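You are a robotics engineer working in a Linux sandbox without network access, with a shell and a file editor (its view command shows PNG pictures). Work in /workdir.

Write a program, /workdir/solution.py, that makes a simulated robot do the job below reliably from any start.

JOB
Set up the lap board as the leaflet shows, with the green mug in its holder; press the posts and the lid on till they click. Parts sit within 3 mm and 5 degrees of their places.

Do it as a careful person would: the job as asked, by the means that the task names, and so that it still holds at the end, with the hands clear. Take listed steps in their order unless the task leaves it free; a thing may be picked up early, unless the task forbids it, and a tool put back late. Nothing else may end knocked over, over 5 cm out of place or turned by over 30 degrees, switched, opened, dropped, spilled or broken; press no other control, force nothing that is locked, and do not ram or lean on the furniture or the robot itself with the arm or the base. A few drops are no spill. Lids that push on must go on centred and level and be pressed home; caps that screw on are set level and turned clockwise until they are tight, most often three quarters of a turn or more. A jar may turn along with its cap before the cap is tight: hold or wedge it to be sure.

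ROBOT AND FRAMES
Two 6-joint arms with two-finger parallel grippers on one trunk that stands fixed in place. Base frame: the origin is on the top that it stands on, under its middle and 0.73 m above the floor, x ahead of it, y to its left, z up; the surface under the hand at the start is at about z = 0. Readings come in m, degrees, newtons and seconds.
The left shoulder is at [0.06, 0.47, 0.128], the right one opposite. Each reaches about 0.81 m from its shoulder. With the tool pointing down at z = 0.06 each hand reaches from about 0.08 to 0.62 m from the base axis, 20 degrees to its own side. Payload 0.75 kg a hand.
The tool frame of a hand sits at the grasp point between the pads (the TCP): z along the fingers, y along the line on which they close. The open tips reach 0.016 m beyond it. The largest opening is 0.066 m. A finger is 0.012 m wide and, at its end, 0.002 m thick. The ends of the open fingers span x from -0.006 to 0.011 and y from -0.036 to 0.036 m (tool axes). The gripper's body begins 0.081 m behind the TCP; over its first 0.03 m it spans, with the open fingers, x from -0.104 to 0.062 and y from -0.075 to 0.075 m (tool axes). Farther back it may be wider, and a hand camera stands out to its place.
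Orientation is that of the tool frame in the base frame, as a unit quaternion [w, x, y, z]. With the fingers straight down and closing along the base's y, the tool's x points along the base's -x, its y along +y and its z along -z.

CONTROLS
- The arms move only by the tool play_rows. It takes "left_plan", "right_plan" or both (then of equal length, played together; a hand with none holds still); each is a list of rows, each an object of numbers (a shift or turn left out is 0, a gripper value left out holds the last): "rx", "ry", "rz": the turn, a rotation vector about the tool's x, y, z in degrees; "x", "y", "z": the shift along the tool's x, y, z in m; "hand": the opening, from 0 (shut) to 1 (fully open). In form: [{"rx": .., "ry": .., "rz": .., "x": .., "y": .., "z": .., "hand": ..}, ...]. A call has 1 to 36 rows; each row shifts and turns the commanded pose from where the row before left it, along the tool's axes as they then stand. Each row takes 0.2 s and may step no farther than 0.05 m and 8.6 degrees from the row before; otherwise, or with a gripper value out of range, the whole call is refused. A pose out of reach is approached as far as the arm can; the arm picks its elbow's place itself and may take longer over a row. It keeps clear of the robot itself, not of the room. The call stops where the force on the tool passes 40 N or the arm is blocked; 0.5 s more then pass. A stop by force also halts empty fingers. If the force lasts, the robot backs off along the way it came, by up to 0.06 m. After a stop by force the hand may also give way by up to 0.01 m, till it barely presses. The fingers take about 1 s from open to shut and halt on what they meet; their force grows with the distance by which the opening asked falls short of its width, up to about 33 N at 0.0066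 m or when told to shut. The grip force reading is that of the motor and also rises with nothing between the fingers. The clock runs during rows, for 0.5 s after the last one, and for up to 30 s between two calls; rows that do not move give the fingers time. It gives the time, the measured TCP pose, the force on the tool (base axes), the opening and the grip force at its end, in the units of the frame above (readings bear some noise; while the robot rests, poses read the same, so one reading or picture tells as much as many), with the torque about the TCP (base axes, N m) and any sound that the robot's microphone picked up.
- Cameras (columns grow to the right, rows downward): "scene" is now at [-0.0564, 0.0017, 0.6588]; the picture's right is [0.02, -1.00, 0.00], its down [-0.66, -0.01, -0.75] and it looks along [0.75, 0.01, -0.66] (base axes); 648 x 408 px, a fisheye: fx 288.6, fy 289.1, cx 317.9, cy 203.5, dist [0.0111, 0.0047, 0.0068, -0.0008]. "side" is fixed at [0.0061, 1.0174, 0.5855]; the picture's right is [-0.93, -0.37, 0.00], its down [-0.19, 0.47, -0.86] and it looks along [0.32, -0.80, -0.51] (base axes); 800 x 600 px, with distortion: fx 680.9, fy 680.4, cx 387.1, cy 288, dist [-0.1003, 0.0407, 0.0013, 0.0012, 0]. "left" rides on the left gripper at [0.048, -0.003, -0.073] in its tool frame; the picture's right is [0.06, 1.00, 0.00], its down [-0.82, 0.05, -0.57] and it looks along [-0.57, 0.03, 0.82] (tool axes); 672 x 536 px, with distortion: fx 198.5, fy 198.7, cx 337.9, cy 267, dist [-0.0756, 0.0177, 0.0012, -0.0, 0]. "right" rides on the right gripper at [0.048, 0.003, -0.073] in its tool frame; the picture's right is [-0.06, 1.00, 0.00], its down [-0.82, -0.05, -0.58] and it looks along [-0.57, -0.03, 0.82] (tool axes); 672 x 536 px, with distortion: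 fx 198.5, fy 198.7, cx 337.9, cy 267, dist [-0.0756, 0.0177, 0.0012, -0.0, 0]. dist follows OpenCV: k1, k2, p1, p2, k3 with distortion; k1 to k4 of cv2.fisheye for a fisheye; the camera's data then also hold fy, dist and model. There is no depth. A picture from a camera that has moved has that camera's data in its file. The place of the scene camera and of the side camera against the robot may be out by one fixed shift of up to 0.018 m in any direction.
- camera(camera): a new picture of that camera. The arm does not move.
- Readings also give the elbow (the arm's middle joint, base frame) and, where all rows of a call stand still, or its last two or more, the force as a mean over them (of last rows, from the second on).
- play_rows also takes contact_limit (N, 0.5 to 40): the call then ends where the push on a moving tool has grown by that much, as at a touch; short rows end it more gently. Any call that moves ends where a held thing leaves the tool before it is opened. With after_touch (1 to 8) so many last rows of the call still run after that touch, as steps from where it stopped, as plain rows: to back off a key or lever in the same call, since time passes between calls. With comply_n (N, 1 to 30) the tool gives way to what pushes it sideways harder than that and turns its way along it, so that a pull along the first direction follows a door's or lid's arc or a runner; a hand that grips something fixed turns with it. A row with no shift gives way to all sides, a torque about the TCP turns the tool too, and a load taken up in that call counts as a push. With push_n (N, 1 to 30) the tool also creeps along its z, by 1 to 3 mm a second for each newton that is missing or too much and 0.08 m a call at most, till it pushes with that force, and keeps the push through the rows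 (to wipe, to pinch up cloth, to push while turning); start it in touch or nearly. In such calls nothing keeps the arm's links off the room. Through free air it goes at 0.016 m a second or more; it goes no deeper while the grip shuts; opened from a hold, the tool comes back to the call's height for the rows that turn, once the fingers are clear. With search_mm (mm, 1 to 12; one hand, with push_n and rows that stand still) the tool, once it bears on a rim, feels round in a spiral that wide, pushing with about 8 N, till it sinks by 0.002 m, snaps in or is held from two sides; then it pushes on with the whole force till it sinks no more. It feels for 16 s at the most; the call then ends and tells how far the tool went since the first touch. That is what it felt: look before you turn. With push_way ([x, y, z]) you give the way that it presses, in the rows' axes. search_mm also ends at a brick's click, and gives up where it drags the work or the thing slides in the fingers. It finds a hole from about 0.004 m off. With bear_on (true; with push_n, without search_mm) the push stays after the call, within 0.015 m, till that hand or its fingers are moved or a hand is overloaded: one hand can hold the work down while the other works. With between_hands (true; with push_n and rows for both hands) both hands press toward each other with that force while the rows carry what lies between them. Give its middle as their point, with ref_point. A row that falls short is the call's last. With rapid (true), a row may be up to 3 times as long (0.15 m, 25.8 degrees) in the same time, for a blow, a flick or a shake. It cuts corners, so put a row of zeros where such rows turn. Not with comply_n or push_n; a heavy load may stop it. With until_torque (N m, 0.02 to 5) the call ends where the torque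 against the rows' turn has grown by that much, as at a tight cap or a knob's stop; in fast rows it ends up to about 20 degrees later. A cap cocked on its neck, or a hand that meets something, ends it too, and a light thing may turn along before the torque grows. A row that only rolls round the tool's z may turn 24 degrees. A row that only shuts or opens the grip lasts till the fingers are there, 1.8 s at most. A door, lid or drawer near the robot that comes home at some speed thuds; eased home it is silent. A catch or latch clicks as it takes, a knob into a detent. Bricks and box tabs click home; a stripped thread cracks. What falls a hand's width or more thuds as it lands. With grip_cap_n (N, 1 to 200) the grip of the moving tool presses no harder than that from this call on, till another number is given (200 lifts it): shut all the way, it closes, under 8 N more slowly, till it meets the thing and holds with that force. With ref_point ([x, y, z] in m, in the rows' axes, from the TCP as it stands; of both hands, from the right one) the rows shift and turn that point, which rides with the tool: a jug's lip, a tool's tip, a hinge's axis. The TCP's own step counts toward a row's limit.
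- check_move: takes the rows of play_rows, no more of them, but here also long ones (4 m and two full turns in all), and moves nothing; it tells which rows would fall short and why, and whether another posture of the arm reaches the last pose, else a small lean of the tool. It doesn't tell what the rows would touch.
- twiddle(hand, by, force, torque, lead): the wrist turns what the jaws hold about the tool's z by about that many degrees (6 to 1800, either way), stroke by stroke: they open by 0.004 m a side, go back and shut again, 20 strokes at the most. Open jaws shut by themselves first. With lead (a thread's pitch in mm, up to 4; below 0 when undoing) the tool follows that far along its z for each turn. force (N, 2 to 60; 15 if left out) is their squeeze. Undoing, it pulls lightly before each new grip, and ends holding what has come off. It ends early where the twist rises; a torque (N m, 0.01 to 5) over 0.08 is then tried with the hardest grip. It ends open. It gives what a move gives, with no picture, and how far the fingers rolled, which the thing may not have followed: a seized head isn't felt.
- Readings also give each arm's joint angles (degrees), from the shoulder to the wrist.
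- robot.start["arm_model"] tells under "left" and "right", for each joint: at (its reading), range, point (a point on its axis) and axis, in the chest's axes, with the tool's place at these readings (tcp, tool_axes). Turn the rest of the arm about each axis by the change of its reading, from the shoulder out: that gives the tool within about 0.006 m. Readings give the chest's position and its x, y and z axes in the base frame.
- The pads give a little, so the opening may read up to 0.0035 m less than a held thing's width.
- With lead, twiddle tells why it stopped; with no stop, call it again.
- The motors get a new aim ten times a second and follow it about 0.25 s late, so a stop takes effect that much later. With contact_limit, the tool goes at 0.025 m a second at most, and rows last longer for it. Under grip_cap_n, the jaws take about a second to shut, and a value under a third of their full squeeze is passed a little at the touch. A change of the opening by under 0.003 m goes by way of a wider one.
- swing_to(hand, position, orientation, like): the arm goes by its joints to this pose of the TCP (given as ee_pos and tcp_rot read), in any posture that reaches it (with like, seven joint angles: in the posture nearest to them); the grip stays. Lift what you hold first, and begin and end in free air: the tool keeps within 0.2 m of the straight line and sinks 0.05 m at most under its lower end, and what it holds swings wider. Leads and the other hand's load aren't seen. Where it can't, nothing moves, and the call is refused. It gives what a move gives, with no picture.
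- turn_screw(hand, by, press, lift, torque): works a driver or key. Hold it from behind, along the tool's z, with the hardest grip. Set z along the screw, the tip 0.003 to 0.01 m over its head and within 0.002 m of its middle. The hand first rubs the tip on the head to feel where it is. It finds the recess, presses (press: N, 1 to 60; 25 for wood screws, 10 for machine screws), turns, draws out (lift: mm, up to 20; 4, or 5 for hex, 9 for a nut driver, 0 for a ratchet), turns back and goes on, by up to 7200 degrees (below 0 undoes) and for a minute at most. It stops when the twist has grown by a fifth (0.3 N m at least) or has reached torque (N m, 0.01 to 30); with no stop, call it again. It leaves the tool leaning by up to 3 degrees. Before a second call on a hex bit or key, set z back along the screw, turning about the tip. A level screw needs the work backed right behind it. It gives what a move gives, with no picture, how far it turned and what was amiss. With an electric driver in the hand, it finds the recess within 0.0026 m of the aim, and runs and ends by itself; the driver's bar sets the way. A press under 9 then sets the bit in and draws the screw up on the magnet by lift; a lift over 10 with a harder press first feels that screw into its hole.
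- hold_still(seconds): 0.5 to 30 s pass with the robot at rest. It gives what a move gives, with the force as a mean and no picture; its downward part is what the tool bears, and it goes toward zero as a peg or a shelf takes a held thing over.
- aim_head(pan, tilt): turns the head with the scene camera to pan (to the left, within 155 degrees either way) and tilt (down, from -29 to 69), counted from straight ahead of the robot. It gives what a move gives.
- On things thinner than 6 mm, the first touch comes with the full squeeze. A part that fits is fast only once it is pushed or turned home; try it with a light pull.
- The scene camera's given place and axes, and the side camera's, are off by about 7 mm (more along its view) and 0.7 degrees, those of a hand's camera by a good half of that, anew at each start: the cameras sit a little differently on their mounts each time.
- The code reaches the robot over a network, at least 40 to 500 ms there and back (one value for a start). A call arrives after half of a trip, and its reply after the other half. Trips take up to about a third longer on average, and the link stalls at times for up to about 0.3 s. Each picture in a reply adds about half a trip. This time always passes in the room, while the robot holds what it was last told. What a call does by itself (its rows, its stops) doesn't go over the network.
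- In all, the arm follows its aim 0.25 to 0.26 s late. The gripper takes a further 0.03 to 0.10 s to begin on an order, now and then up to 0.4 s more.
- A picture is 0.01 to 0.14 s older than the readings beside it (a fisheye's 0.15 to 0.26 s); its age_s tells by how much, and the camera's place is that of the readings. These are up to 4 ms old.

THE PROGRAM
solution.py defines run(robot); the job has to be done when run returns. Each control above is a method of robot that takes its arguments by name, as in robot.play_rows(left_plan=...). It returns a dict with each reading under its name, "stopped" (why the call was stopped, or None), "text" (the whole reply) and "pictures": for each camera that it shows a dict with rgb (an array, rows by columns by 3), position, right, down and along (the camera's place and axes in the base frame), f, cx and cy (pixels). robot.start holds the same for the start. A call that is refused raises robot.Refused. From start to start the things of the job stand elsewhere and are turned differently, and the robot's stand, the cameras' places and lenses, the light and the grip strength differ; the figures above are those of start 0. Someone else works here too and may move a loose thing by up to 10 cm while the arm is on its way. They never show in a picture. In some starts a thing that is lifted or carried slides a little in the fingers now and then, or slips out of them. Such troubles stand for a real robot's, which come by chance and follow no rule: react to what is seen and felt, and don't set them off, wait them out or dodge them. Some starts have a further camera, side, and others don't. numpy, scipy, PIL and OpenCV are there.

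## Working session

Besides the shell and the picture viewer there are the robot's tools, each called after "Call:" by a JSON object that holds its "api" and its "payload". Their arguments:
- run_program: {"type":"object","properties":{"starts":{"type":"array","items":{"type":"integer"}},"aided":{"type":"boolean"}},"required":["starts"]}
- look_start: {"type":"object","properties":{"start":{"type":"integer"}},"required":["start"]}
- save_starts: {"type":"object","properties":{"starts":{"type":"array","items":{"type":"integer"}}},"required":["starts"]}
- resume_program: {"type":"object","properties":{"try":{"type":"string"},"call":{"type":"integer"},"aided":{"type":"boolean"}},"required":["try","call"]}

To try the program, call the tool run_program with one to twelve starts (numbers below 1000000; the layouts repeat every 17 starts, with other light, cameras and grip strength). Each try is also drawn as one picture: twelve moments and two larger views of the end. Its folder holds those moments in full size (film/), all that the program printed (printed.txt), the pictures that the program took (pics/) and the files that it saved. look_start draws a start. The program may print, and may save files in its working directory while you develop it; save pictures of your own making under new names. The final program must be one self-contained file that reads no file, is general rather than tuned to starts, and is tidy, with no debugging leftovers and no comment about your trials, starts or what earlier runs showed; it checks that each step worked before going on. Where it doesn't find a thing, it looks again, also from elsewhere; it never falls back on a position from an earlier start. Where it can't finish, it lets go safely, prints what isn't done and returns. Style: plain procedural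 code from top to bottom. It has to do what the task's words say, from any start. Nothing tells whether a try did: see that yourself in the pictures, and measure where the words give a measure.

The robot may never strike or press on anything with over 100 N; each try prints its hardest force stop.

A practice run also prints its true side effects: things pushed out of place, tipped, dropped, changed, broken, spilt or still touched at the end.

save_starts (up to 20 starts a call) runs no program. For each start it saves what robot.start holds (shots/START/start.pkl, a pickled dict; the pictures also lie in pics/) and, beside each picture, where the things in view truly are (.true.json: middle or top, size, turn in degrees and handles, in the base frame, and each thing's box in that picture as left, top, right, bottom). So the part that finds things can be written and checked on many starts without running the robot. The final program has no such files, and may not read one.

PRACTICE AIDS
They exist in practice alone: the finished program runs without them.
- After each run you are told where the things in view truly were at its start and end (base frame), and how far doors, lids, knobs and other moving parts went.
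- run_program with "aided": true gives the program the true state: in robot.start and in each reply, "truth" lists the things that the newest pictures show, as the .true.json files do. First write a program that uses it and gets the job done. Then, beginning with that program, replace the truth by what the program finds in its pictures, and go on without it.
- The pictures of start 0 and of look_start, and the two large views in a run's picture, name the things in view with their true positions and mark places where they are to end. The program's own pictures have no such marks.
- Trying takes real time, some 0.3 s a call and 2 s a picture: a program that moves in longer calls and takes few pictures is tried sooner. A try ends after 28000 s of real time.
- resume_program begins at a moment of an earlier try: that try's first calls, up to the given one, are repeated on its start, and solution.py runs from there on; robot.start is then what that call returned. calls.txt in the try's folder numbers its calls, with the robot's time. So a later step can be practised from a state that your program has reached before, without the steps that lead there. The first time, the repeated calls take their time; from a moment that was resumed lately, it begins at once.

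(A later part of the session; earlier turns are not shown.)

View /workdir/runs/011_start51/film.png

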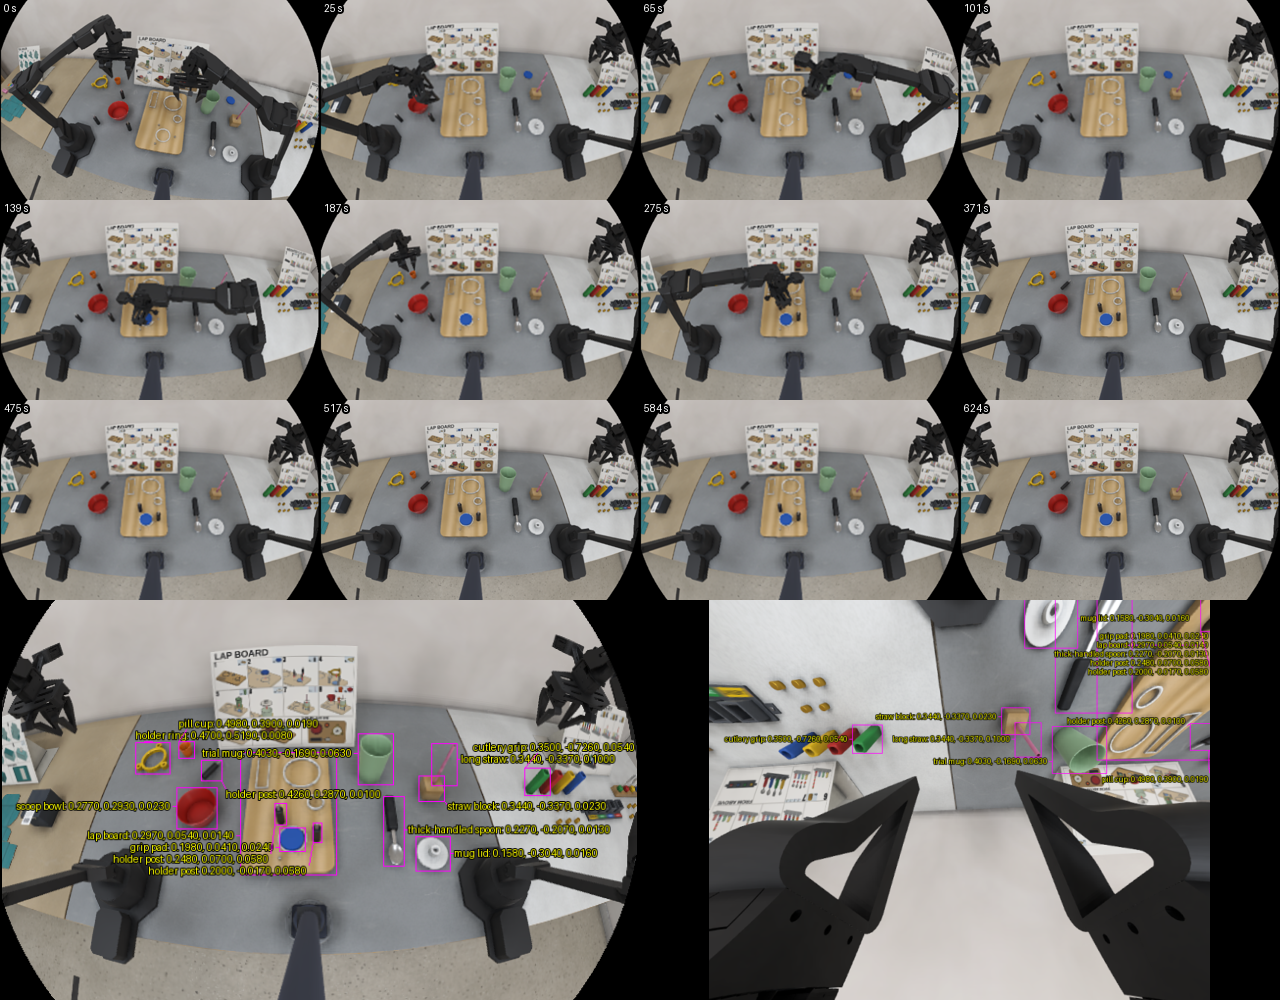

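```bash
cd /workdir && export OMP_NUM_THREADS=1 && python dev/score.py $(cd runs; ls -d 011_*) 2>&1 | tail -30; grep -vE "plan " runs/011_start51/log.txt | awk -F'[][ ]' '$2>=140 && $2<=200' | cut -c1-200 | head -150
```

```text
011_start11 pad 1.3 mug 1.9 straw 1.7 bowl 1.1 cup 0.2 spoon 0.2 lid 1.9 posts(3) 0.2 spoon [0.2 0.1] yaw -0 
011_start14 pad 0.9 mug 1.2 straw 1.2 bowl 0.7 cup 1.5 spoon 0.3 lid 1.2 posts(3) 0.5 spoon [-0.3 -0.1] yaw -0 
011_start15 pad 0.9 mug 1.1 straw 2.1 bowl 1.6 cup 1.5 spoon 0.0 lid 1.1 posts(3) 0.3 spoon [0. 0.] yaw -0 
011_start16 pad 1.3 mug 0.7 straw 0.3 bowl 0.9 cup 1.5 spoon 0.7 lid 0.7 posts(3) 0.4 spoon [0.7 0.2] yaw -0 
011_start21 pad 1.2 mug 0.3 straw 1.2 bowl 0.5 cup 0.7 spoon 0.3 lid 0.3 posts(3) 0.5 spoon [-0.2 -0.2] yaw -0 
011_start26 pad 0.7 mug 1.4 straw 0.7 bowl 0.5 cup 0.3 spoon 0.4 lid 1.4 posts(3) 0.5 spoon [0.4 0. ] yaw 0 
011_start29 pad 0.7 mug 1.1 straw 2.0 bowl 1.3 cup 1.9 spoon 1.1 lid 1.1 posts(3) 0.5 spoon [-1.1  0.2] yaw -0 
011_start30 pad 1.1 mug 1.1 straw 2.1 bowl 0.9 cup 1.6 spoon 1.6 lid 1.1 posts(3) 0.4 spoon [-0.9  1.3] yaw -0 
011_start39 pad 0.8 mug 0.8 straw 1.8 bowl 1.2 cup 0.8 spoon 0.3 lid 0.8 posts(3) 0.3 spoon [0.2 0.2] yaw 1 
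011_start51 pad 1.3 mug 292.2 straw 404.1 bowl 297.6 cup 451.6 spoon 358.0 lid 346.7 posts(2) 0.3 spoon [134.6 331.7] yaw -3  ring tilt 0 z -76 mug tilt 0 z -29 straw tilt 0 z -28 bowl tilt 0 z -18 cup tilt 0 z -18 spoon tilt 0 z -18 lid tilt 0 z -147
[140 237]     press 0 1 miss [0. 0. 0.] [ 0. -0.  0.] F [-0.1  0.3 -3.9] open 18.5 clicked True
[140 237] RELEASE left
[141 239]    fingers (30,) -> 29.6 0.1
[142 241]     move l 9 at [200.2 -18.3 114.7] miss [-0.3  1.2 -1.9] [ 0.01  0.07  0.23 -0.    0.07  0.02] F [ 0.2 -0.6 -1.6] open 29.6
[142 241] PARK left
[143 246]     move l 20 at [258.6 472.  363.9] miss [-2.5 -0.6  2.7] [-0.18 -0.54 -0.17  0.01  0.13 -0.29] F [ 1.1 -0.1  2.6] open 29.6
[143 246] PARK right
[143 246] SURVEY
[145 248] LOOK scene v145
[145 248]   fit leaflet share 0.90 n 200 moved [ 0.2 -0.   3.8 -0.4  0.4 -0. ] 
[145 248]   fit board share 0.94 n 206 moved [ 1.7 -0.7 -1.   0.1  0.2  0.1] ERR [ 1.9 -2.1  0. ] yaw 0.1 tilt 0.2/0 z [0.0, 0.028]
[145 248]   fit block share 0.94 n 54 moved [ 1.3 -0.6  0.4  0.   0.   4.3] ERR [ 1.3 -6.3 -0.1] yaw -0.8 tilt 0.0/0 z [0.0, 0.045]
[145 248]   fit bowl share 0.98 n 85 moved [-0.7  0.7 -1.9  0.   0.1  0.6] ERR [ 2.2 -0.7 -2.1] yaw 0.0 tilt 0.1/0 z [0.0, 0.046]
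[145 248]   fit mug share 0.93 n 92 moved [ 2.9 -1.   2.  -0.1  0.1  1. ] ERR [ 2.  -3.6  1.5] yaw 0.0 tilt 0.1/0 z [0.0, 0.125]
[145 248]   fit ring share 0.86 n 111 moved [-0.9 -1.  -2.4 -0.1  0.  -0.7] ERR [ 3.9 -0.1 -2.4] yaw -0.2 tilt 0.1/0 z [0.0, 0.016]
[145 248]   fit pad share 0.00 n 0 moved [0. 0. 0. 0. 0. 0.] ERR [ 0.3 -1.1 -0.5] yaw 0.0 tilt 0.0/0 z [0.018, 0.029]
[145 248]   fit cup share 1.00 n 31 moved [-3.   0.2 -1.7  0.   0.   0.2] ERR [ 2.6 -2.1 -1.7] yaw 0.0 tilt 0.0/0 z [0.0, 0.038]
[145 248]   fit straw share 0.97 n 58 moved [ 2.4 -1.2  0.6 -0.1  0.2 -0.1] ERR [ 2.8 -6.7  0.6] yaw 0.0 tilt 0.2/0 z [0.005, 0.195]
[145 248]   fit lid share 0.98 n 83 moved [-0.   0.3  0.8  0.   0.  -0.7] ERR [-0.6 -6.6  0.3] yaw 0.0 tilt 0.0/0 z [0.0, 0.031]
[145 248]   fit spoon share 0.98 n 65 moved [-1.6  0.6 -0.7  0.   0.   0. ] ERR [ 1.  -5.8 -1.7] yaw 0.1 tilt 0.0/0 z [0.0, 0.025]
[145 248]   fit post share 1.00 n 30 moved [ 0.9  1.3 -0.   0.   0.   0.2] ERR [ 1.2 -0.5 -0.5] yaw 0.0 tilt 0.0/0 z [0.0, 0.079]
[145 248]   fit post share 0.99 n 30 moved [ 1.1 -1.5  0.  -0.   0.   0.3] ERR [ 1.3 -2.5 -0.5] yaw 0.0 tilt 0.0/0 z [0.018, 0.097]
[145 248]   fit post share 1.00 n 36 moved [ 0.3  0.4 -0.2  0.   0.  -0.8] ERR [ 1.1 -1.9 -0.4] yaw 0.0 tilt 90.0/90 z [-0.003, 0.023]
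[145 248] PICK left post
[145 248] APPROACH left post
[146 250]    fingers (44,) -> 43.4 0.0
[147 253]     move l 8 at [192.5 388.  110.7] miss [-0.9 -0.2  2.7] [-0.01 -0.73 -0.12 -0.19  0.42  0.05] F [ 1.4 -1.7  0.6] open 43.4
[149 254] LOOK left v149
[149 254]   fit bowl share 0.98 n 94 moved [ 1.6 -0.9 -0.1 -0.1  0.  -0.7] ERR [ 4.5 -2.2 -0.3] yaw 0.0 tilt 0.1/0 z [0.0, 0.046]
[149 254]   fit post share 0.96 n 68 moved [3.8 0.5 0.4 0.  0.1 1.9] ERR [ 4.2 -1.3 -0.1] yaw 0.0 tilt 0.1/0 z [0.0, 0.079]
[150 256]     move l 3 at [196.7 389.   88.7] miss [-0.5  0.2 -2.3] [ 0.02  0.4   0.25 -0.02 -0.31 -0.28] F [0.  0.2 1.5] open 43.4
[151 257]     move l 2 at [196.6 389.6  91.3] miss [-0.5  0.9  0.5] [ 0.34 -0.36  0.11 -0.14  0.14  0.6 ] F [ 0.   0.8 -2.5] open 43.4
[151 257]    settle 1 miss [-0.5  0.9  0.3] [-0.1 -0.  -0.2] bias [ 0.11 -0.26  0.13 -0.09  0.15  0.24]
[152 259]     move l 6 at [195.8 388.1  36.6] miss [-1.4 -0.6 -1.4] [-0.66  0.44  0.03  0.22 -0.02 -0.78] F [0.2 0.4 1.4] open 43.4
[154 261] LOOK left v154
[154 261]   fit post share 0.97 n 120 moved [-0.3 -0.1  1.  -0.  -0.  -0. ] ERR [ 3.8 -1.4  0.5] yaw 0.0 tilt 0.1/0 z [0.0, 0.079]
[155 262]     move l 2 at [196.9 388.5  39.5] miss [ 0.2 -0.1  1.7] [ 0.07 -0.57 -0.03 -0.06  0.24  0.12] F [-0.9  0.6 -1.3] open 43.4
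[155 262]    settle 1 miss [ 0.1 -0.1  1.5] [-0.1 -0.3  0. ] bias [-0.1  -0.3   0.13 -0.03  0.23  0.01]
[156 264]    fingers (0,) -> 18.9 21.0
[157 267]     move l 10 at [197.8 388.5 109.8] miss [ 0.  -0.3 -0.1] [ 0.09  0.08 -0.02 -0.15 -0.03  0.1 ] F [-0.6  0.1 -2.7] open 18.9
[159 268] LOOK left v159
[159 268]   fit post share 0.96 n 71 moved [ 0.3 -0.  -0.  -0.1  0.1  0.1] ERR [ 3.7 -1.4  0.1] yaw 0.0 tilt 0.1/0 z [0.071, 0.15]
[159 268] PLACE left board
[160 272]     move l 14 at [247.9  68.6  88. ] miss [-0.4  0.7 -1.5] [-0.06 -0.07  0.42  0.11 -0.36 -0.13] F [-1.3  3.  -0.2] open 18.9
[162 274] LOOK left v162
[162 274]   fit post share 0.87 n 69 moved [ 0.1 -0.  -0.  -0.   0.1  0. ] ERR [ 1.2 -1.1  0.4] yaw 0.0 tilt 0.1/0 z [0.048, 0.127]
[162 274]   fit board share 0.99 n 226 moved [ 0.2 -0.  -1.  -0.2 -0.2  0.1] ERR [ 0.3 -1.4  0.3] yaw 0.0 tilt 0.3/0 z [0.0, 0.028]
[163 275]     move l 2 at [249.8  66.2  77.1] miss [ 1.2 -1.6 -0.7] [ 0.07  0.39 -0.47 -0.04  0.05  0.08] F [ 0.1 -0.3  1.9] open 18.9
[163 275]    settle 1 miss [ 1.2 -1.6  0.5] [ 0.2  0.1 -0. ] bias [-0.06 -0.16  0.1  -0.06  0.11  0.03]
[165 277] LOOK left v165
[165 277]   fit post share 0.86 n 70 moved [-0.  -0.  -0.  -0.  -0.1  0. ] ERR [ 0.5 -2.   0.8] yaw 0.0 tilt 0.1/0 z [0.035, 0.114]
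[165 277]   fit board share 0.99 n 224 moved [-0.2 -0.1  0.2 -0.2 -0.2 -0. ] ERR [ 0.1 -1.6  1.4] yaw -0.0 tilt 0.3/0 z [0.0, 0.028]
[166 278]     move l 2 at [249.4  66.7  75. ] miss [ 0.9 -0.9  1.2] [ 0.06  0.11 -0.4  -0.03  0.24  0.03] F [ 0.9 -1.1 -0.3] open 18.9
[167 280]     move l 2 at [249.2  67.6  73.9] miss [0.7 0.  0.2] [ 0.08  0.14 -0.27 -0.01  0.28  0.03] F [ 1.6 -3.  -0.3] open 18.9
[168 281]     move l 2 at [249.4  66.4  74. ] miss [ 0.8 -1.2  0. ] [-0.03  0.   -0.01  0.13 -0.37 -0.1 ] F [ 0.7 -1.7  0.2] open 18.9
[169 282]     move l 2 at [248.   67.3  73.9] miss [-0.6 -0.2 -0.1] [ 0.   -0.01  0.04 -0.19 -0.03 -0.05] F [-0.1  0.   0.5] open 18.9
[170 283]     move l 2 at [249.2  67.8  74. ] miss [0.7 0.3 0.2] [ 0.01 -0.02 -0.    0.2  -0.01 -0.05] F [0.2 0.4 0.1] open 18.9
[170 283]    settle 5 miss [0.8 0.2 0.5] [ 0.3  0.1 -0. ] bias [-0.02 -0.09 -0.12 -0.02  0.15 -0.02]
[170 283] SEAT left
[171 285]     move l 4 at [248.8  67.5  59.7] miss [ 0.5 -0.3  2.1] [ 0.04  0.01 -0.45  0.    0.56  0.04] F [0.4 0.8 4.6] open 18.9
[172 286] TEXT play_rows None heard: snap
[172 286]     press 3 2 miss [ 0.4 -0.1  1.1] [0.1 0.1 0.1] F [-0.3 -0.8  7.1] open 18.9 clicked True
[173 287]     press 3 3 miss [-0.  0.  0.] [-0. -0.  0.] F [0.8 0.1 0.5] open 18.9 clicked True
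[174 288]     press 0 1 miss [0. 0. 0.] [ 0.  0. -0.] F [ 0.3 -0.3  1.3] open 18.9 clicked True
[174 288] RELEASE left
[175 289]    fingers (30,) -> 29.9 0.0
[176 292]     move l 9 at [248.8  67.2 116. ] miss [-0.   0.  -2.6] [ 0.    0.4  -0.1  -0.01  0.13  0.04] F [ 0.1  0.2 -2.4] open 29.9
[176 292] PARK left
[177 296]     move l 16 at [260.3 473.4 360.8] miss [-0.9  0.9 -0.3] [ 0.08 -0.29  0.27  0.17 -0.17 -0.09] F [ 0.8 -2.1  2.2] open 29.9
[177 296] PARK right
[177 296] SURVEY
[179 297] LOOK scene v179
[179 297]   fit leaflet share 0.74 n 200 moved [ 0.5 -0.3  2.3 -0.3  0.3  0.2] 
[179 297]   fit board share 0.96 n 205 moved [ 1.9 -0.5 -1.   0.1  0.3  0.1] ERR [ 2.  -2.1  0. ] yaw 0.1 tilt 0.3/0 z [0.0, 0.028]
[179 297]   fit block share 0.91 n 54 moved [ 1.2 -0.6  0.4  0.   0.   4.3] ERR [ 1.3 -6.3 -0.1] yaw -0.9 tilt 0.0/0 z [0.0, 0.045]
[179 297]   fit bowl share 0.98 n 85 moved [-2.3  1.6 -1.9  0.   0.   0.6] ERR [ 2.2 -0.6 -2.1] yaw 0.0 tilt 0.0/0 z [0.0, 0.046]
[179 297]   fit mug share 0.89 n 92 moved [ 3.2 -1.1  1.8 -0.1  0.1  0.8] ERR [ 2.3 -3.7  1.3] yaw 0.0 tilt 0.1/0 z [0.0, 0.125]
[179 297]   fit ring share 0.86 n 111 moved [-0.9 -1.  -2.5 -0.1  0.  -0.6] ERR [ 3.9 -0.1 -2.5] yaw -0.1 tilt 0.1/0 z [0.0, 0.016]
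[179 297]   fit pad share 0.00 n 0 moved [ 0. -0.  0.  0.  0.  0.] ERR [ 0.3 -1.3 -0.5] yaw 0.0 tilt 0.0/0 z [0.018, 0.029]
[179 297]   fit cup share 1.00 n 31 moved [-3.   0.3 -1.6  0.   0.   0.2] ERR [ 2.7 -2.1 -1.6] yaw 0.0 tilt 0.0/0 z [0.0, 0.038]
[179 297]   fit straw share 0.95 n 58 moved [ 2.5 -1.1  0.6 -0.1  0.2 -0.1] ERR [ 2.8 -6.6  0.6] yaw 0.0 tilt 0.2/0 z [0.005, 0.195]
[179 297]   fit lid share 0.98 n 83 moved [-0.1  0.3  0.8  0.   0.  -0.7] ERR [-0.6 -6.6  0.3] yaw 0.0 tilt 0.0/0 z [0.0, 0.031]
[179 297]   fit spoon share 0.98 n 65 moved [-1.6  0.6 -0.7  0.   0.   0.1] ERR [ 1.  -5.8 -1.6] yaw 0.1 tilt 0.0/0 z [0.0, 0.025]
[179 297]   fit post share 0.99 n 30 moved [ 1.1 -0.3 -0.  -0.   0.   0.3] ERR [ 1.3 -2.2 -0.5] yaw 0.0 tilt 0.0/0 z [0.018, 0.097]
[179 297]   fit post share 1.00 n 30 moved [ 1.1 -1.3  0.  -0.   0.   0.1] ERR [ 1.3 -2.5 -0.5] yaw 0.0 tilt 0.0/0 z [0.018, 0.097]
[179 297]   fit post share 1.00 n 36 moved [ 0.3  0.4 -0.2  0.   0.  -0.6] ERR [ 1.1 -1.8 -0.4] yaw 0.0 tilt 90.0/90 z [-0.003, 0.023]
[179 297] RELAY post
[179 297] PICK left post
[179 297] APPROACH left post
[180 329]    fingers (44,) -> 43.9 0.0
[180 329] TROUBLE approach the left arm cannot get at the post
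[180 329] TROUBLE pick the left arm cannot get at the post
[180 329] CLEAR_HAND left
[181 331] PARK left
[181 331] CLEAR_HAND right
[182 333] PARK right
[182 333] PARK left
[182 333] PARK right
[182 333] SURVEY
[184 334] LOOK scene v184
[184 334]   fit leaflet share 0.92 n 200 moved [ 0.1  0.   4.  -0.4  0.4 -0. ] 
[184 334]   fit board share 0.97 n 205 moved [ 1.7 -0.5 -0.9  0.   0.2  0.1] ERR [ 1.9 -2.1  0.1] yaw 0.1 tilt 0.3/0 z [0.0, 0.028]
[184 334]   fit block share 0.94 n 54 moved [ 1.3 -0.6  0.4  0.   0.   4.6] ERR [ 1.4 -6.3 -0.1] yaw -0.5 tilt 0.0/0 z [0.0, 0.045]
[184 334]   fit bowl share 0.98 n 85 moved [-2.2  1.6 -1.9  0.   0.1  0.9] ERR [ 2.3 -0.6 -2.1] yaw 0.0 tilt 0.1/0 z [0.0, 0.046]
[184 334]   fit mug share 0.89 n 92 moved [ 2.9 -1.   2.  -0.1  0.1 -0.6] ERR [ 2.1 -3.6  1.5] yaw 0.0 tilt 0.1/0 z [0.0, 0.125]
[184 334]   fit ring share 0.86 n 111 moved [-0.8 -0.9 -2.6 -0.1  0.1 -0.7] ERR [ 4.  -0.1 -2.6] yaw -0.2 tilt 0.1/0 z [0.0, 0.016]
[184 334]   fit pad share 0.00 n 0 moved [ 0. -0.  0.  0.  0.  0.] ERR [ 0.3 -1.3 -0.5] yaw 0.0 tilt 0.0/0 z [0.018, 0.029]
[184 334]   fit cup share 1.00 n 31 moved [-3.1  0.2 -1.7  0.   0.   0.2] ERR [ 2.6 -2.1 -1.7] yaw 0.0 tilt 0.0/0 z [0.0, 0.038]
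[184 334]   fit straw share 0.97 n 58 moved [ 2.5 -1.1  0.6 -0.1  0.2 -0.1] ERR [ 2.8 -6.7  0.6] yaw 0.0 tilt 0.2/0 z [0.005, 0.195]
[184 334]   fit lid share 0.98 n 83 moved [-0.   0.3  0.8  0.   0.  -0.6] ERR [-0.6 -6.6  0.3] yaw 0.0 tilt 0.0/0 z [0.0, 0.031]
[184 334]   fit spoon share 0.98 n 65 moved [-1.5  0.6 -0.7  0.   0.   0.1] ERR [ 1.  -5.8 -1.7] yaw 0.1 tilt 0.0/0 z [0.0, 0.025]
[184 334]   fit post share 0.99 n 30 moved [ 1.1 -0.3 -0.  -0.   0.   0.2] ERR [ 1.3 -2.2 -0.5] yaw 0.0 tilt 0.0/0 z [0.018, 0.097]
[184 334]   fit post share 1.00 n 30 moved [ 1.  -1.3  0.  -0.   0.   0.2] ERR [ 1.3 -2.4 -0.5] yaw 0.0 tilt 0.0/0 z [0.018, 0.097]
[184 334]   fit post share 0.99 n 36 moved [ 0.3  0.4 -0.1  0.   0.  -0.7] ERR [ 1.1 -1.9 -0.3] yaw 0.0 tilt 90.0/90 z [-0.003, 0.023]
[184 334] RELAY post
[184 334] PICK left post
[184 334] APPROACH left post
[185 365]    fingers (44,) -> 43.9 0.0
[185 365] TROUBLE approach the left arm cannot get at the post
[185 365] TROUBLE pick the left arm cannot get at the post
[185 365] CLEAR_HAND left
[186 368] PARK left
[186 368] CLEAR_HAND right
[187 369] PARK right
[187 369] PARK left
[187 369] PARK right
[187 369] SURVEY
[189 371] LOOK scene v189
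[189 371]   fit leaflet share 0.77 n 200 moved [ 0.5 -0.3  2.6 -0.3  0.4  0.2] 
[189 371]   fit board share 0.96 n 205 moved [ 1.8 -0.5 -0.9  0.1  0.2  0.1] ERR [ 1.9 -2.1  0.1] yaw 0.1 tilt 0.3/0 z [0.0, 0.028]
[189 371]   fit block share 0.95 n 55 moved [ 1.5 -0.7  0.4  0.  -0.   5.1] ERR [ 1.6 -6.3 -0.1] yaw -0.1 tilt 0.0/0 z [0.0, 0.045]
[189 371]   fit bowl share 0.98 n 85 moved [-2.3  1.6 -1.9  0.   0.   0.8] ERR [ 2.2 -0.7 -2.1] yaw 0.0 tilt 0.0/0 z [0.0, 0.046]
[189 371]   fit mug share 0.92 n 92 moved [ 2.8 -1.   2.1 -0.1  0.1 -0.2] ERR [ 1.9 -3.6  1.6] yaw 0.0 tilt 0.1/0 z [0.0, 0.125]
[189 371]   fit ring share 0.86 n 111 moved [-0.9 -1.  -2.5 -0.1  0.  -0.7] ERR [ 3.9 -0.1 -2.5] yaw -0.2 tilt 0.1/0 z [0.0, 0.016]
[189 371]   fit pad share 0.00 n 0 moved [ 0. -0.  0.  0.  0.  0.] ERR [ 0.3 -1.3 -0.5] yaw 0.0 tilt 0.0/0 z [0.018, 0.029]
[189 371]   fit cup share 1.00 n 31 moved [-3.   0.3 -1.7  0.   0.   0.3] ERR [ 2.7 -2.1 -1.7] yaw 0.0 tilt 0.0/0 z [0.0, 0.038]
[189 371]   fit straw share 0.97 n 58 moved [ 2.5 -1.1  0.6 -0.   0.2 -0.1] ERR [ 2.8 -6.7  0.6] yaw 0.0 tilt 0.2/0 z [0.005, 0.195]
[189 371]   fit lid share 0.98 n 83 moved [-0.   0.3  0.8  0.   0.  -0.7] ERR [-0.6 -6.6  0.3] yaw 0.0 tilt 0.0/0 z [0.0, 0.031]
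[189 371]   fit spoon share 0.98 n 65 moved [-1.5  0.6 -0.7  0.   0.   0. ] ERR [ 1.  -5.8 -1.7] yaw 0.1 tilt 0.0/0 z [0.0, 0.025]
[189 371]   fit post share 1.00 n 30 moved [ 1.1 -0.3 -0.  -0.   0.   0.3] ERR [ 1.3 -2.2 -0.5] yaw 0.0 tilt 0.0/0 z [0.018, 0.097]
[189 371]   fit post share 1.00 n 30 moved [ 1.  -1.3  0.  -0.   0.   0.2] ERR [ 1.3 -2.5 -0.5] yaw 0.0 tilt 0.0/0 z [0.018, 0.097]
[189 371]   fit post share 0.99 n 36 moved [ 0.3  0.4 -0.1  0.   0.  -0.7] ERR [ 1.1 -1.8 -0.3] yaw 0.0 tilt 90.0/90 z [-0.003, 0.023]
[189 371] RELAY post
[189 371] PICK left post
[189 371] APPROACH left post
[190 402]    fingers (44,) -> 43.9 0.0
[190 402] TROUBLE approach the left arm cannot get at the post
[190 402] TROUBLE pick the left arm cannot get at the post
[190 402] CLEAR_HAND left
[191 404] PARK left
```

```bash
cd /workdir && export OMP_NUM_THREADS=1 && grep -vE "plan |fit (leaflet|block|bowl|mug|ring|pad|cup|straw|lid|spoon)" runs/011_start51/log.txt | awk -F'[][ ]' '$2>=84 && $2<=116' | cut -c1-200 | head -70
```

```text
[84 151] LOOK right v084
[84 151]   fit board share 0.93 n 290 moved [ 0.   0.5 -0.6  0.2 -0.1  0. ] ERR [ 0.6 -1.7  0.7] yaw 0.1 tilt 0.3/0 z [0.0, 0.028]
[84 151] PARK left
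[84 151] PARK right
[85 157]     move r 22 at [ 262.2 -471.   361.7] miss [-3.   0.4  1.4] [ 0.16 -0.71  0.22 -0.05 -0.03 -0.08] F [2.  0.2 2. ] open 65.9
[85 157] SURVEY
[87 158] LOOK scene v087
[87 158]   fit board share 0.96 n 204 moved [ 1.2 -0.4 -0.9  0.   0.2 -0.1] ERR [ 1.9 -2.1  0.1] yaw 0.1 tilt 0.3/0 z [0.0, 0.028]
[87 158]   fit post share 0.99 n 30 moved [0.9 1.3 0.  0.  0.  0.2] ERR [ 1.2 -0.5 -0.5] yaw 0.0 tilt 0.0/0 z [0.0, 0.079]
[87 158]   fit post share 1.00 n 29 moved [ 0.1  0.1 -0.1 -0.  -0.   0. ] ERR [ 1.5 -0.9 -0.6] yaw 0.0 tilt 0.0/0 z [0.0, 0.079]
[87 158]   fit post share 0.99 n 29 moved [ 0.7  0.5 -0.2  0.   0.   0.3] ERR [ 2.1 -1.2 -0.7] yaw 0.0 tilt 0.0/0 z [0.0, 0.079]
[87 158] PICK left post
[87 158] APPROACH left post
[88 162]    fingers (44,) -> 44.0 0.1
[89 165]     move l 9 at [389.2 313.1 108.5] miss [-1.2  1.8  0.5] [ 0.18 -0.3   0.3  -0.03  0.07  0.59] F [ 0.8 -0.3  1.3] open 44.0
[91 166] LOOK left v091
[91 166]   fit post share 0.97 n 67 moved [ 2.  -1.   0.5 -0.1  0.1  1.9] ERR [ 3.4 -2.7  0. ] yaw 0.0 tilt 0.1/0 z [0.0, 0.079]
[92 168]     move l 3 at [391.9 311.1  90.7] miss [-0.5  0.8 -0.3] [ 0.09 -0.05  0.14 -0.03  0.01  0.3 ] F [0.6 1.1 1.5] open 44.0
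[92 168]    settle 0 miss [-0.5  0.8 -0.3] [ 0.   0.1 -0.2] bias [ 0.14 -0.14  0.16  0.07  0.09  0.36]
[93 170]     move l 6 at [393.3 309.8  37.1] miss [ 0.8 -0.5 -0.9] [ 0.06  0.2  -0.08 -0.15 -0.2  -0.09] F [0.2 1.2 1.5] open 44.0
[95 171] LOOK left v095
[95 171]   fit post share 0.98 n 120 moved [-0.4 -0.1  1.7 -0.1  0.   0.2] ERR [ 3.1 -2.8  1.2] yaw 0.0 tilt 0.1/0 z [0.0, 0.079]
[96 173]     move l 2 at [390.5 310.   35.4] miss [-1.7 -0.2 -2.3] [-0.16  0.31  0.06  0.05  0.15 -0.05] F [ 0.8 -0.5 -2.3] open 44.0
[97 174]     move l 2 at [393.3 309.4  37.8] miss [ 1.4 -0.7  0. ] [ 0.08  0.17 -0.26 -0.19 -0.05 -0.03] F [-0.4  0.2 -2.2] open 44.0
[98 175]     move l 2 at [393.3 309.7  38.1] miss [ 1.  -0.4  0.3] [ 0.03 -0.03 -0.03 -0.03 -0.24  0.14] F [ 1.1 -0.6 -0.5] open 44.0
[99 176]     move l 2 at [393.  309.8  38.1] miss [ 0.7 -0.3 -0. ] [-0.01  0.   -0.    0.02 -0.21 -0.25] F [1.8 0.1 0.3] open 44.0
[99 176]    settle 4 miss [ 0.9 -0.4  0.1] [-0.1  0.1  0.2] bias [ 0.14  0.09  0.06 -0.03 -0.1   0.26]
[100 178]    fingers (0,) -> 19.0 21.2
[101 180]     move l 10 at [392.7 310.1 107.8] miss [-0.2  0.2 -0.3] [ 0.02  0.11 -0.09 -0.    0.19  0.02] F [-0.4  0.4 -2.6] open 0.0
[103 182] LOOK left v103
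[103 182]   fit post share 0.24 n 56 moved [-0.5 -4.   0.  -0.4 -2.3  0.2] ERR [-32.9  19.5  99.8] yaw 0.0 tilt 2.2/90 z [-0.003, 0.023]
[103 182]   fit post share 0.27 n 63 moved [ 1.3 -7.5  0.7  1.7  1.1 -0. ] ERR [-34.   15.9  99. ] yaw 0.0 tilt 2.1/90 z [-0.003, 0.023]
[103 182]   fit post share 0.52 n 72 moved [  6.4 -10.5  -2.6  -2.6  -6.5  -0.1] ERR [-38.2  12.1  98.1] yaw 0.0 tilt 6.9/90 z [-0.003, 0.023]
[103 182]   fit post share 0.37 n 9 moved [-5.8  1.1 -1.6  0.5 -8.6  0.1] ERR [-28.4  25.6  96.9] yaw 0.0 tilt 20.4/90 z [-0.003, 0.023]
[103 182]   fit post share 0.32 n 62 moved [-1.2 -7.1  2.   2.5 -7.6 -0.2] ERR [-31.   16.6  93.7] yaw 0.0 tilt 5.2/90 z [-0.003, 0.023]
[103 182]   fit post share 0.72 n 16 moved [-8.9 -0.9  4.7 -0.   5.8 -0. ] ERR [-26.   24.   90.5] yaw 0.0 tilt 22.0/90 z [-0.003, 0.023]
[103 182]   fit post share 0.33 n 58 moved [ -2.3  -8.5   3.7   0.8 -20.7  -0.2] ERR [-28.8  15.7  92.2] yaw 0.0 tilt 7.5/90 z [-0.003, 0.023]
[103 182] TROUBLE pick the post is not in the fingers as it should be
[103 182] CLEAR_HAND left
[105 186]    fingers (30,) -> 29.8 0.1
[106 187]     move l 5 at [392.1 310.2 169. ] miss [-1.   0.2 -0.4] [-0.04  0.01  0.07  0.02  0.18 -0.08] F [ 0.2 -0.8 -2.1] open 29.8
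[106 187] PARK left
[107 190]     move l 8 at [259.9 472.9 360.3] miss [-1.3  0.3 -0.2] [ 0.15 -0.42  0.36 -0.05 -0.22 -0.19] F [ 0.2  0.  -2.1] open 29.8
[107 190] CLEAR_HAND right
[108 192] PARK right
[108 192] PARK left
[108 192] PARK right
[108 192] SURVEY
[110 193] LOOK scene v110
[110 193]   fit board share 0.96 n 205 moved [ 1.1 -0.4 -0.9  0.   0.2 -0.1] ERR [ 1.8 -2.1  0.1] yaw 0.1 tilt 0.2/0 z [0.0, 0.028]
[110 193]   fit post share 1.00 n 30 moved [ 0.8  1.3 -0.   0.   0.   0.2] ERR [ 1.2 -0.5 -0.5] yaw 0.0 tilt 0.0/0 z [0.0, 0.079]
[110 193]   fit post share 1.00 n 29 moved [ 0.1  0.  -0.1 -0.  -0.  -0. ] ERR [ 1.5 -0.9 -0.6] yaw 0.0 tilt 0.0/0 z [0.0, 0.079]
[110 193]   fit post share 0.00 n 29 moved [-0.  0.  0.  0.  0. -0.] ERR [  -1.  -228.7   17.5] yaw 0.0 tilt 0.0/0 z [0.0, 0.079]
[110 193]   search post (False,) share 0.31 [434. 281.   0.   0.   0.   0.] n 29 ERR [ 8.4 -6.4 29.5] yaw 0.0 tilt 0.0/90 z [-0.003, 0.023] 0.1s
[110 193]   search post (True,) share 1.00 [394. 307.  10.  26.  87. -26.] n 36 ERR [ 1.1 -1.8 -0.2] yaw 0.0 tilt 90.0/90 z [-0.003, 0.023] 0.4s
[110 193] PICK left post
[110 193] APPROACH left post
[111 196]    fingers (44,) -> 44.1 0.0
[112 201]     move l 16 at [204.6 209.3 106.4] miss [ 1.1  0.3 -1.6] [ 0.09  0.22  0.09  0.2  -0.23  0.09] F [-0.3 -0.1  1.3] open 44.1
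[114 202] LOOK left v114
[114 202]   fit post share 0.00 n 0 moved [0. 0. 0. 0. 0. 0.] ERR [ 0.4 -1.7 -0.5] yaw 0.0 tilt 0.0/0 z [0.0, 0.079]
[114 202]   fit post share 0.87 n 68 moved [ 0.9 -0.6  0.3  0.1 -0.   1. ] ERR [ 2.3 -1.6 -0.2] yaw 0.0 tilt 0.1/0 z [0.0, 0.079]
[115 204]     move l 3 at [205.1 207.5  91.2] miss [ 0.8 -1.   0.2] [-0.01  0.29 -0.36  0.1   0.19  0.01] F [-0.5 -0.5  1.3] open 44.1
[115 204]    settle 0 miss [ 0.8 -1.   0.2] [ 0.1 -0.  -0.1] bias [ 0.21  0.16  0.09  0.06 -0.07  0.2 ]
[116 206]     move l 6 at [204.3 208.1  38.1] miss [ 0.1 -0.3  0.1] [-0.05  0.1  -0.16  0.07  0.17 -0.18] F [ 0.7 -1.1  1.5] open 44.1
```

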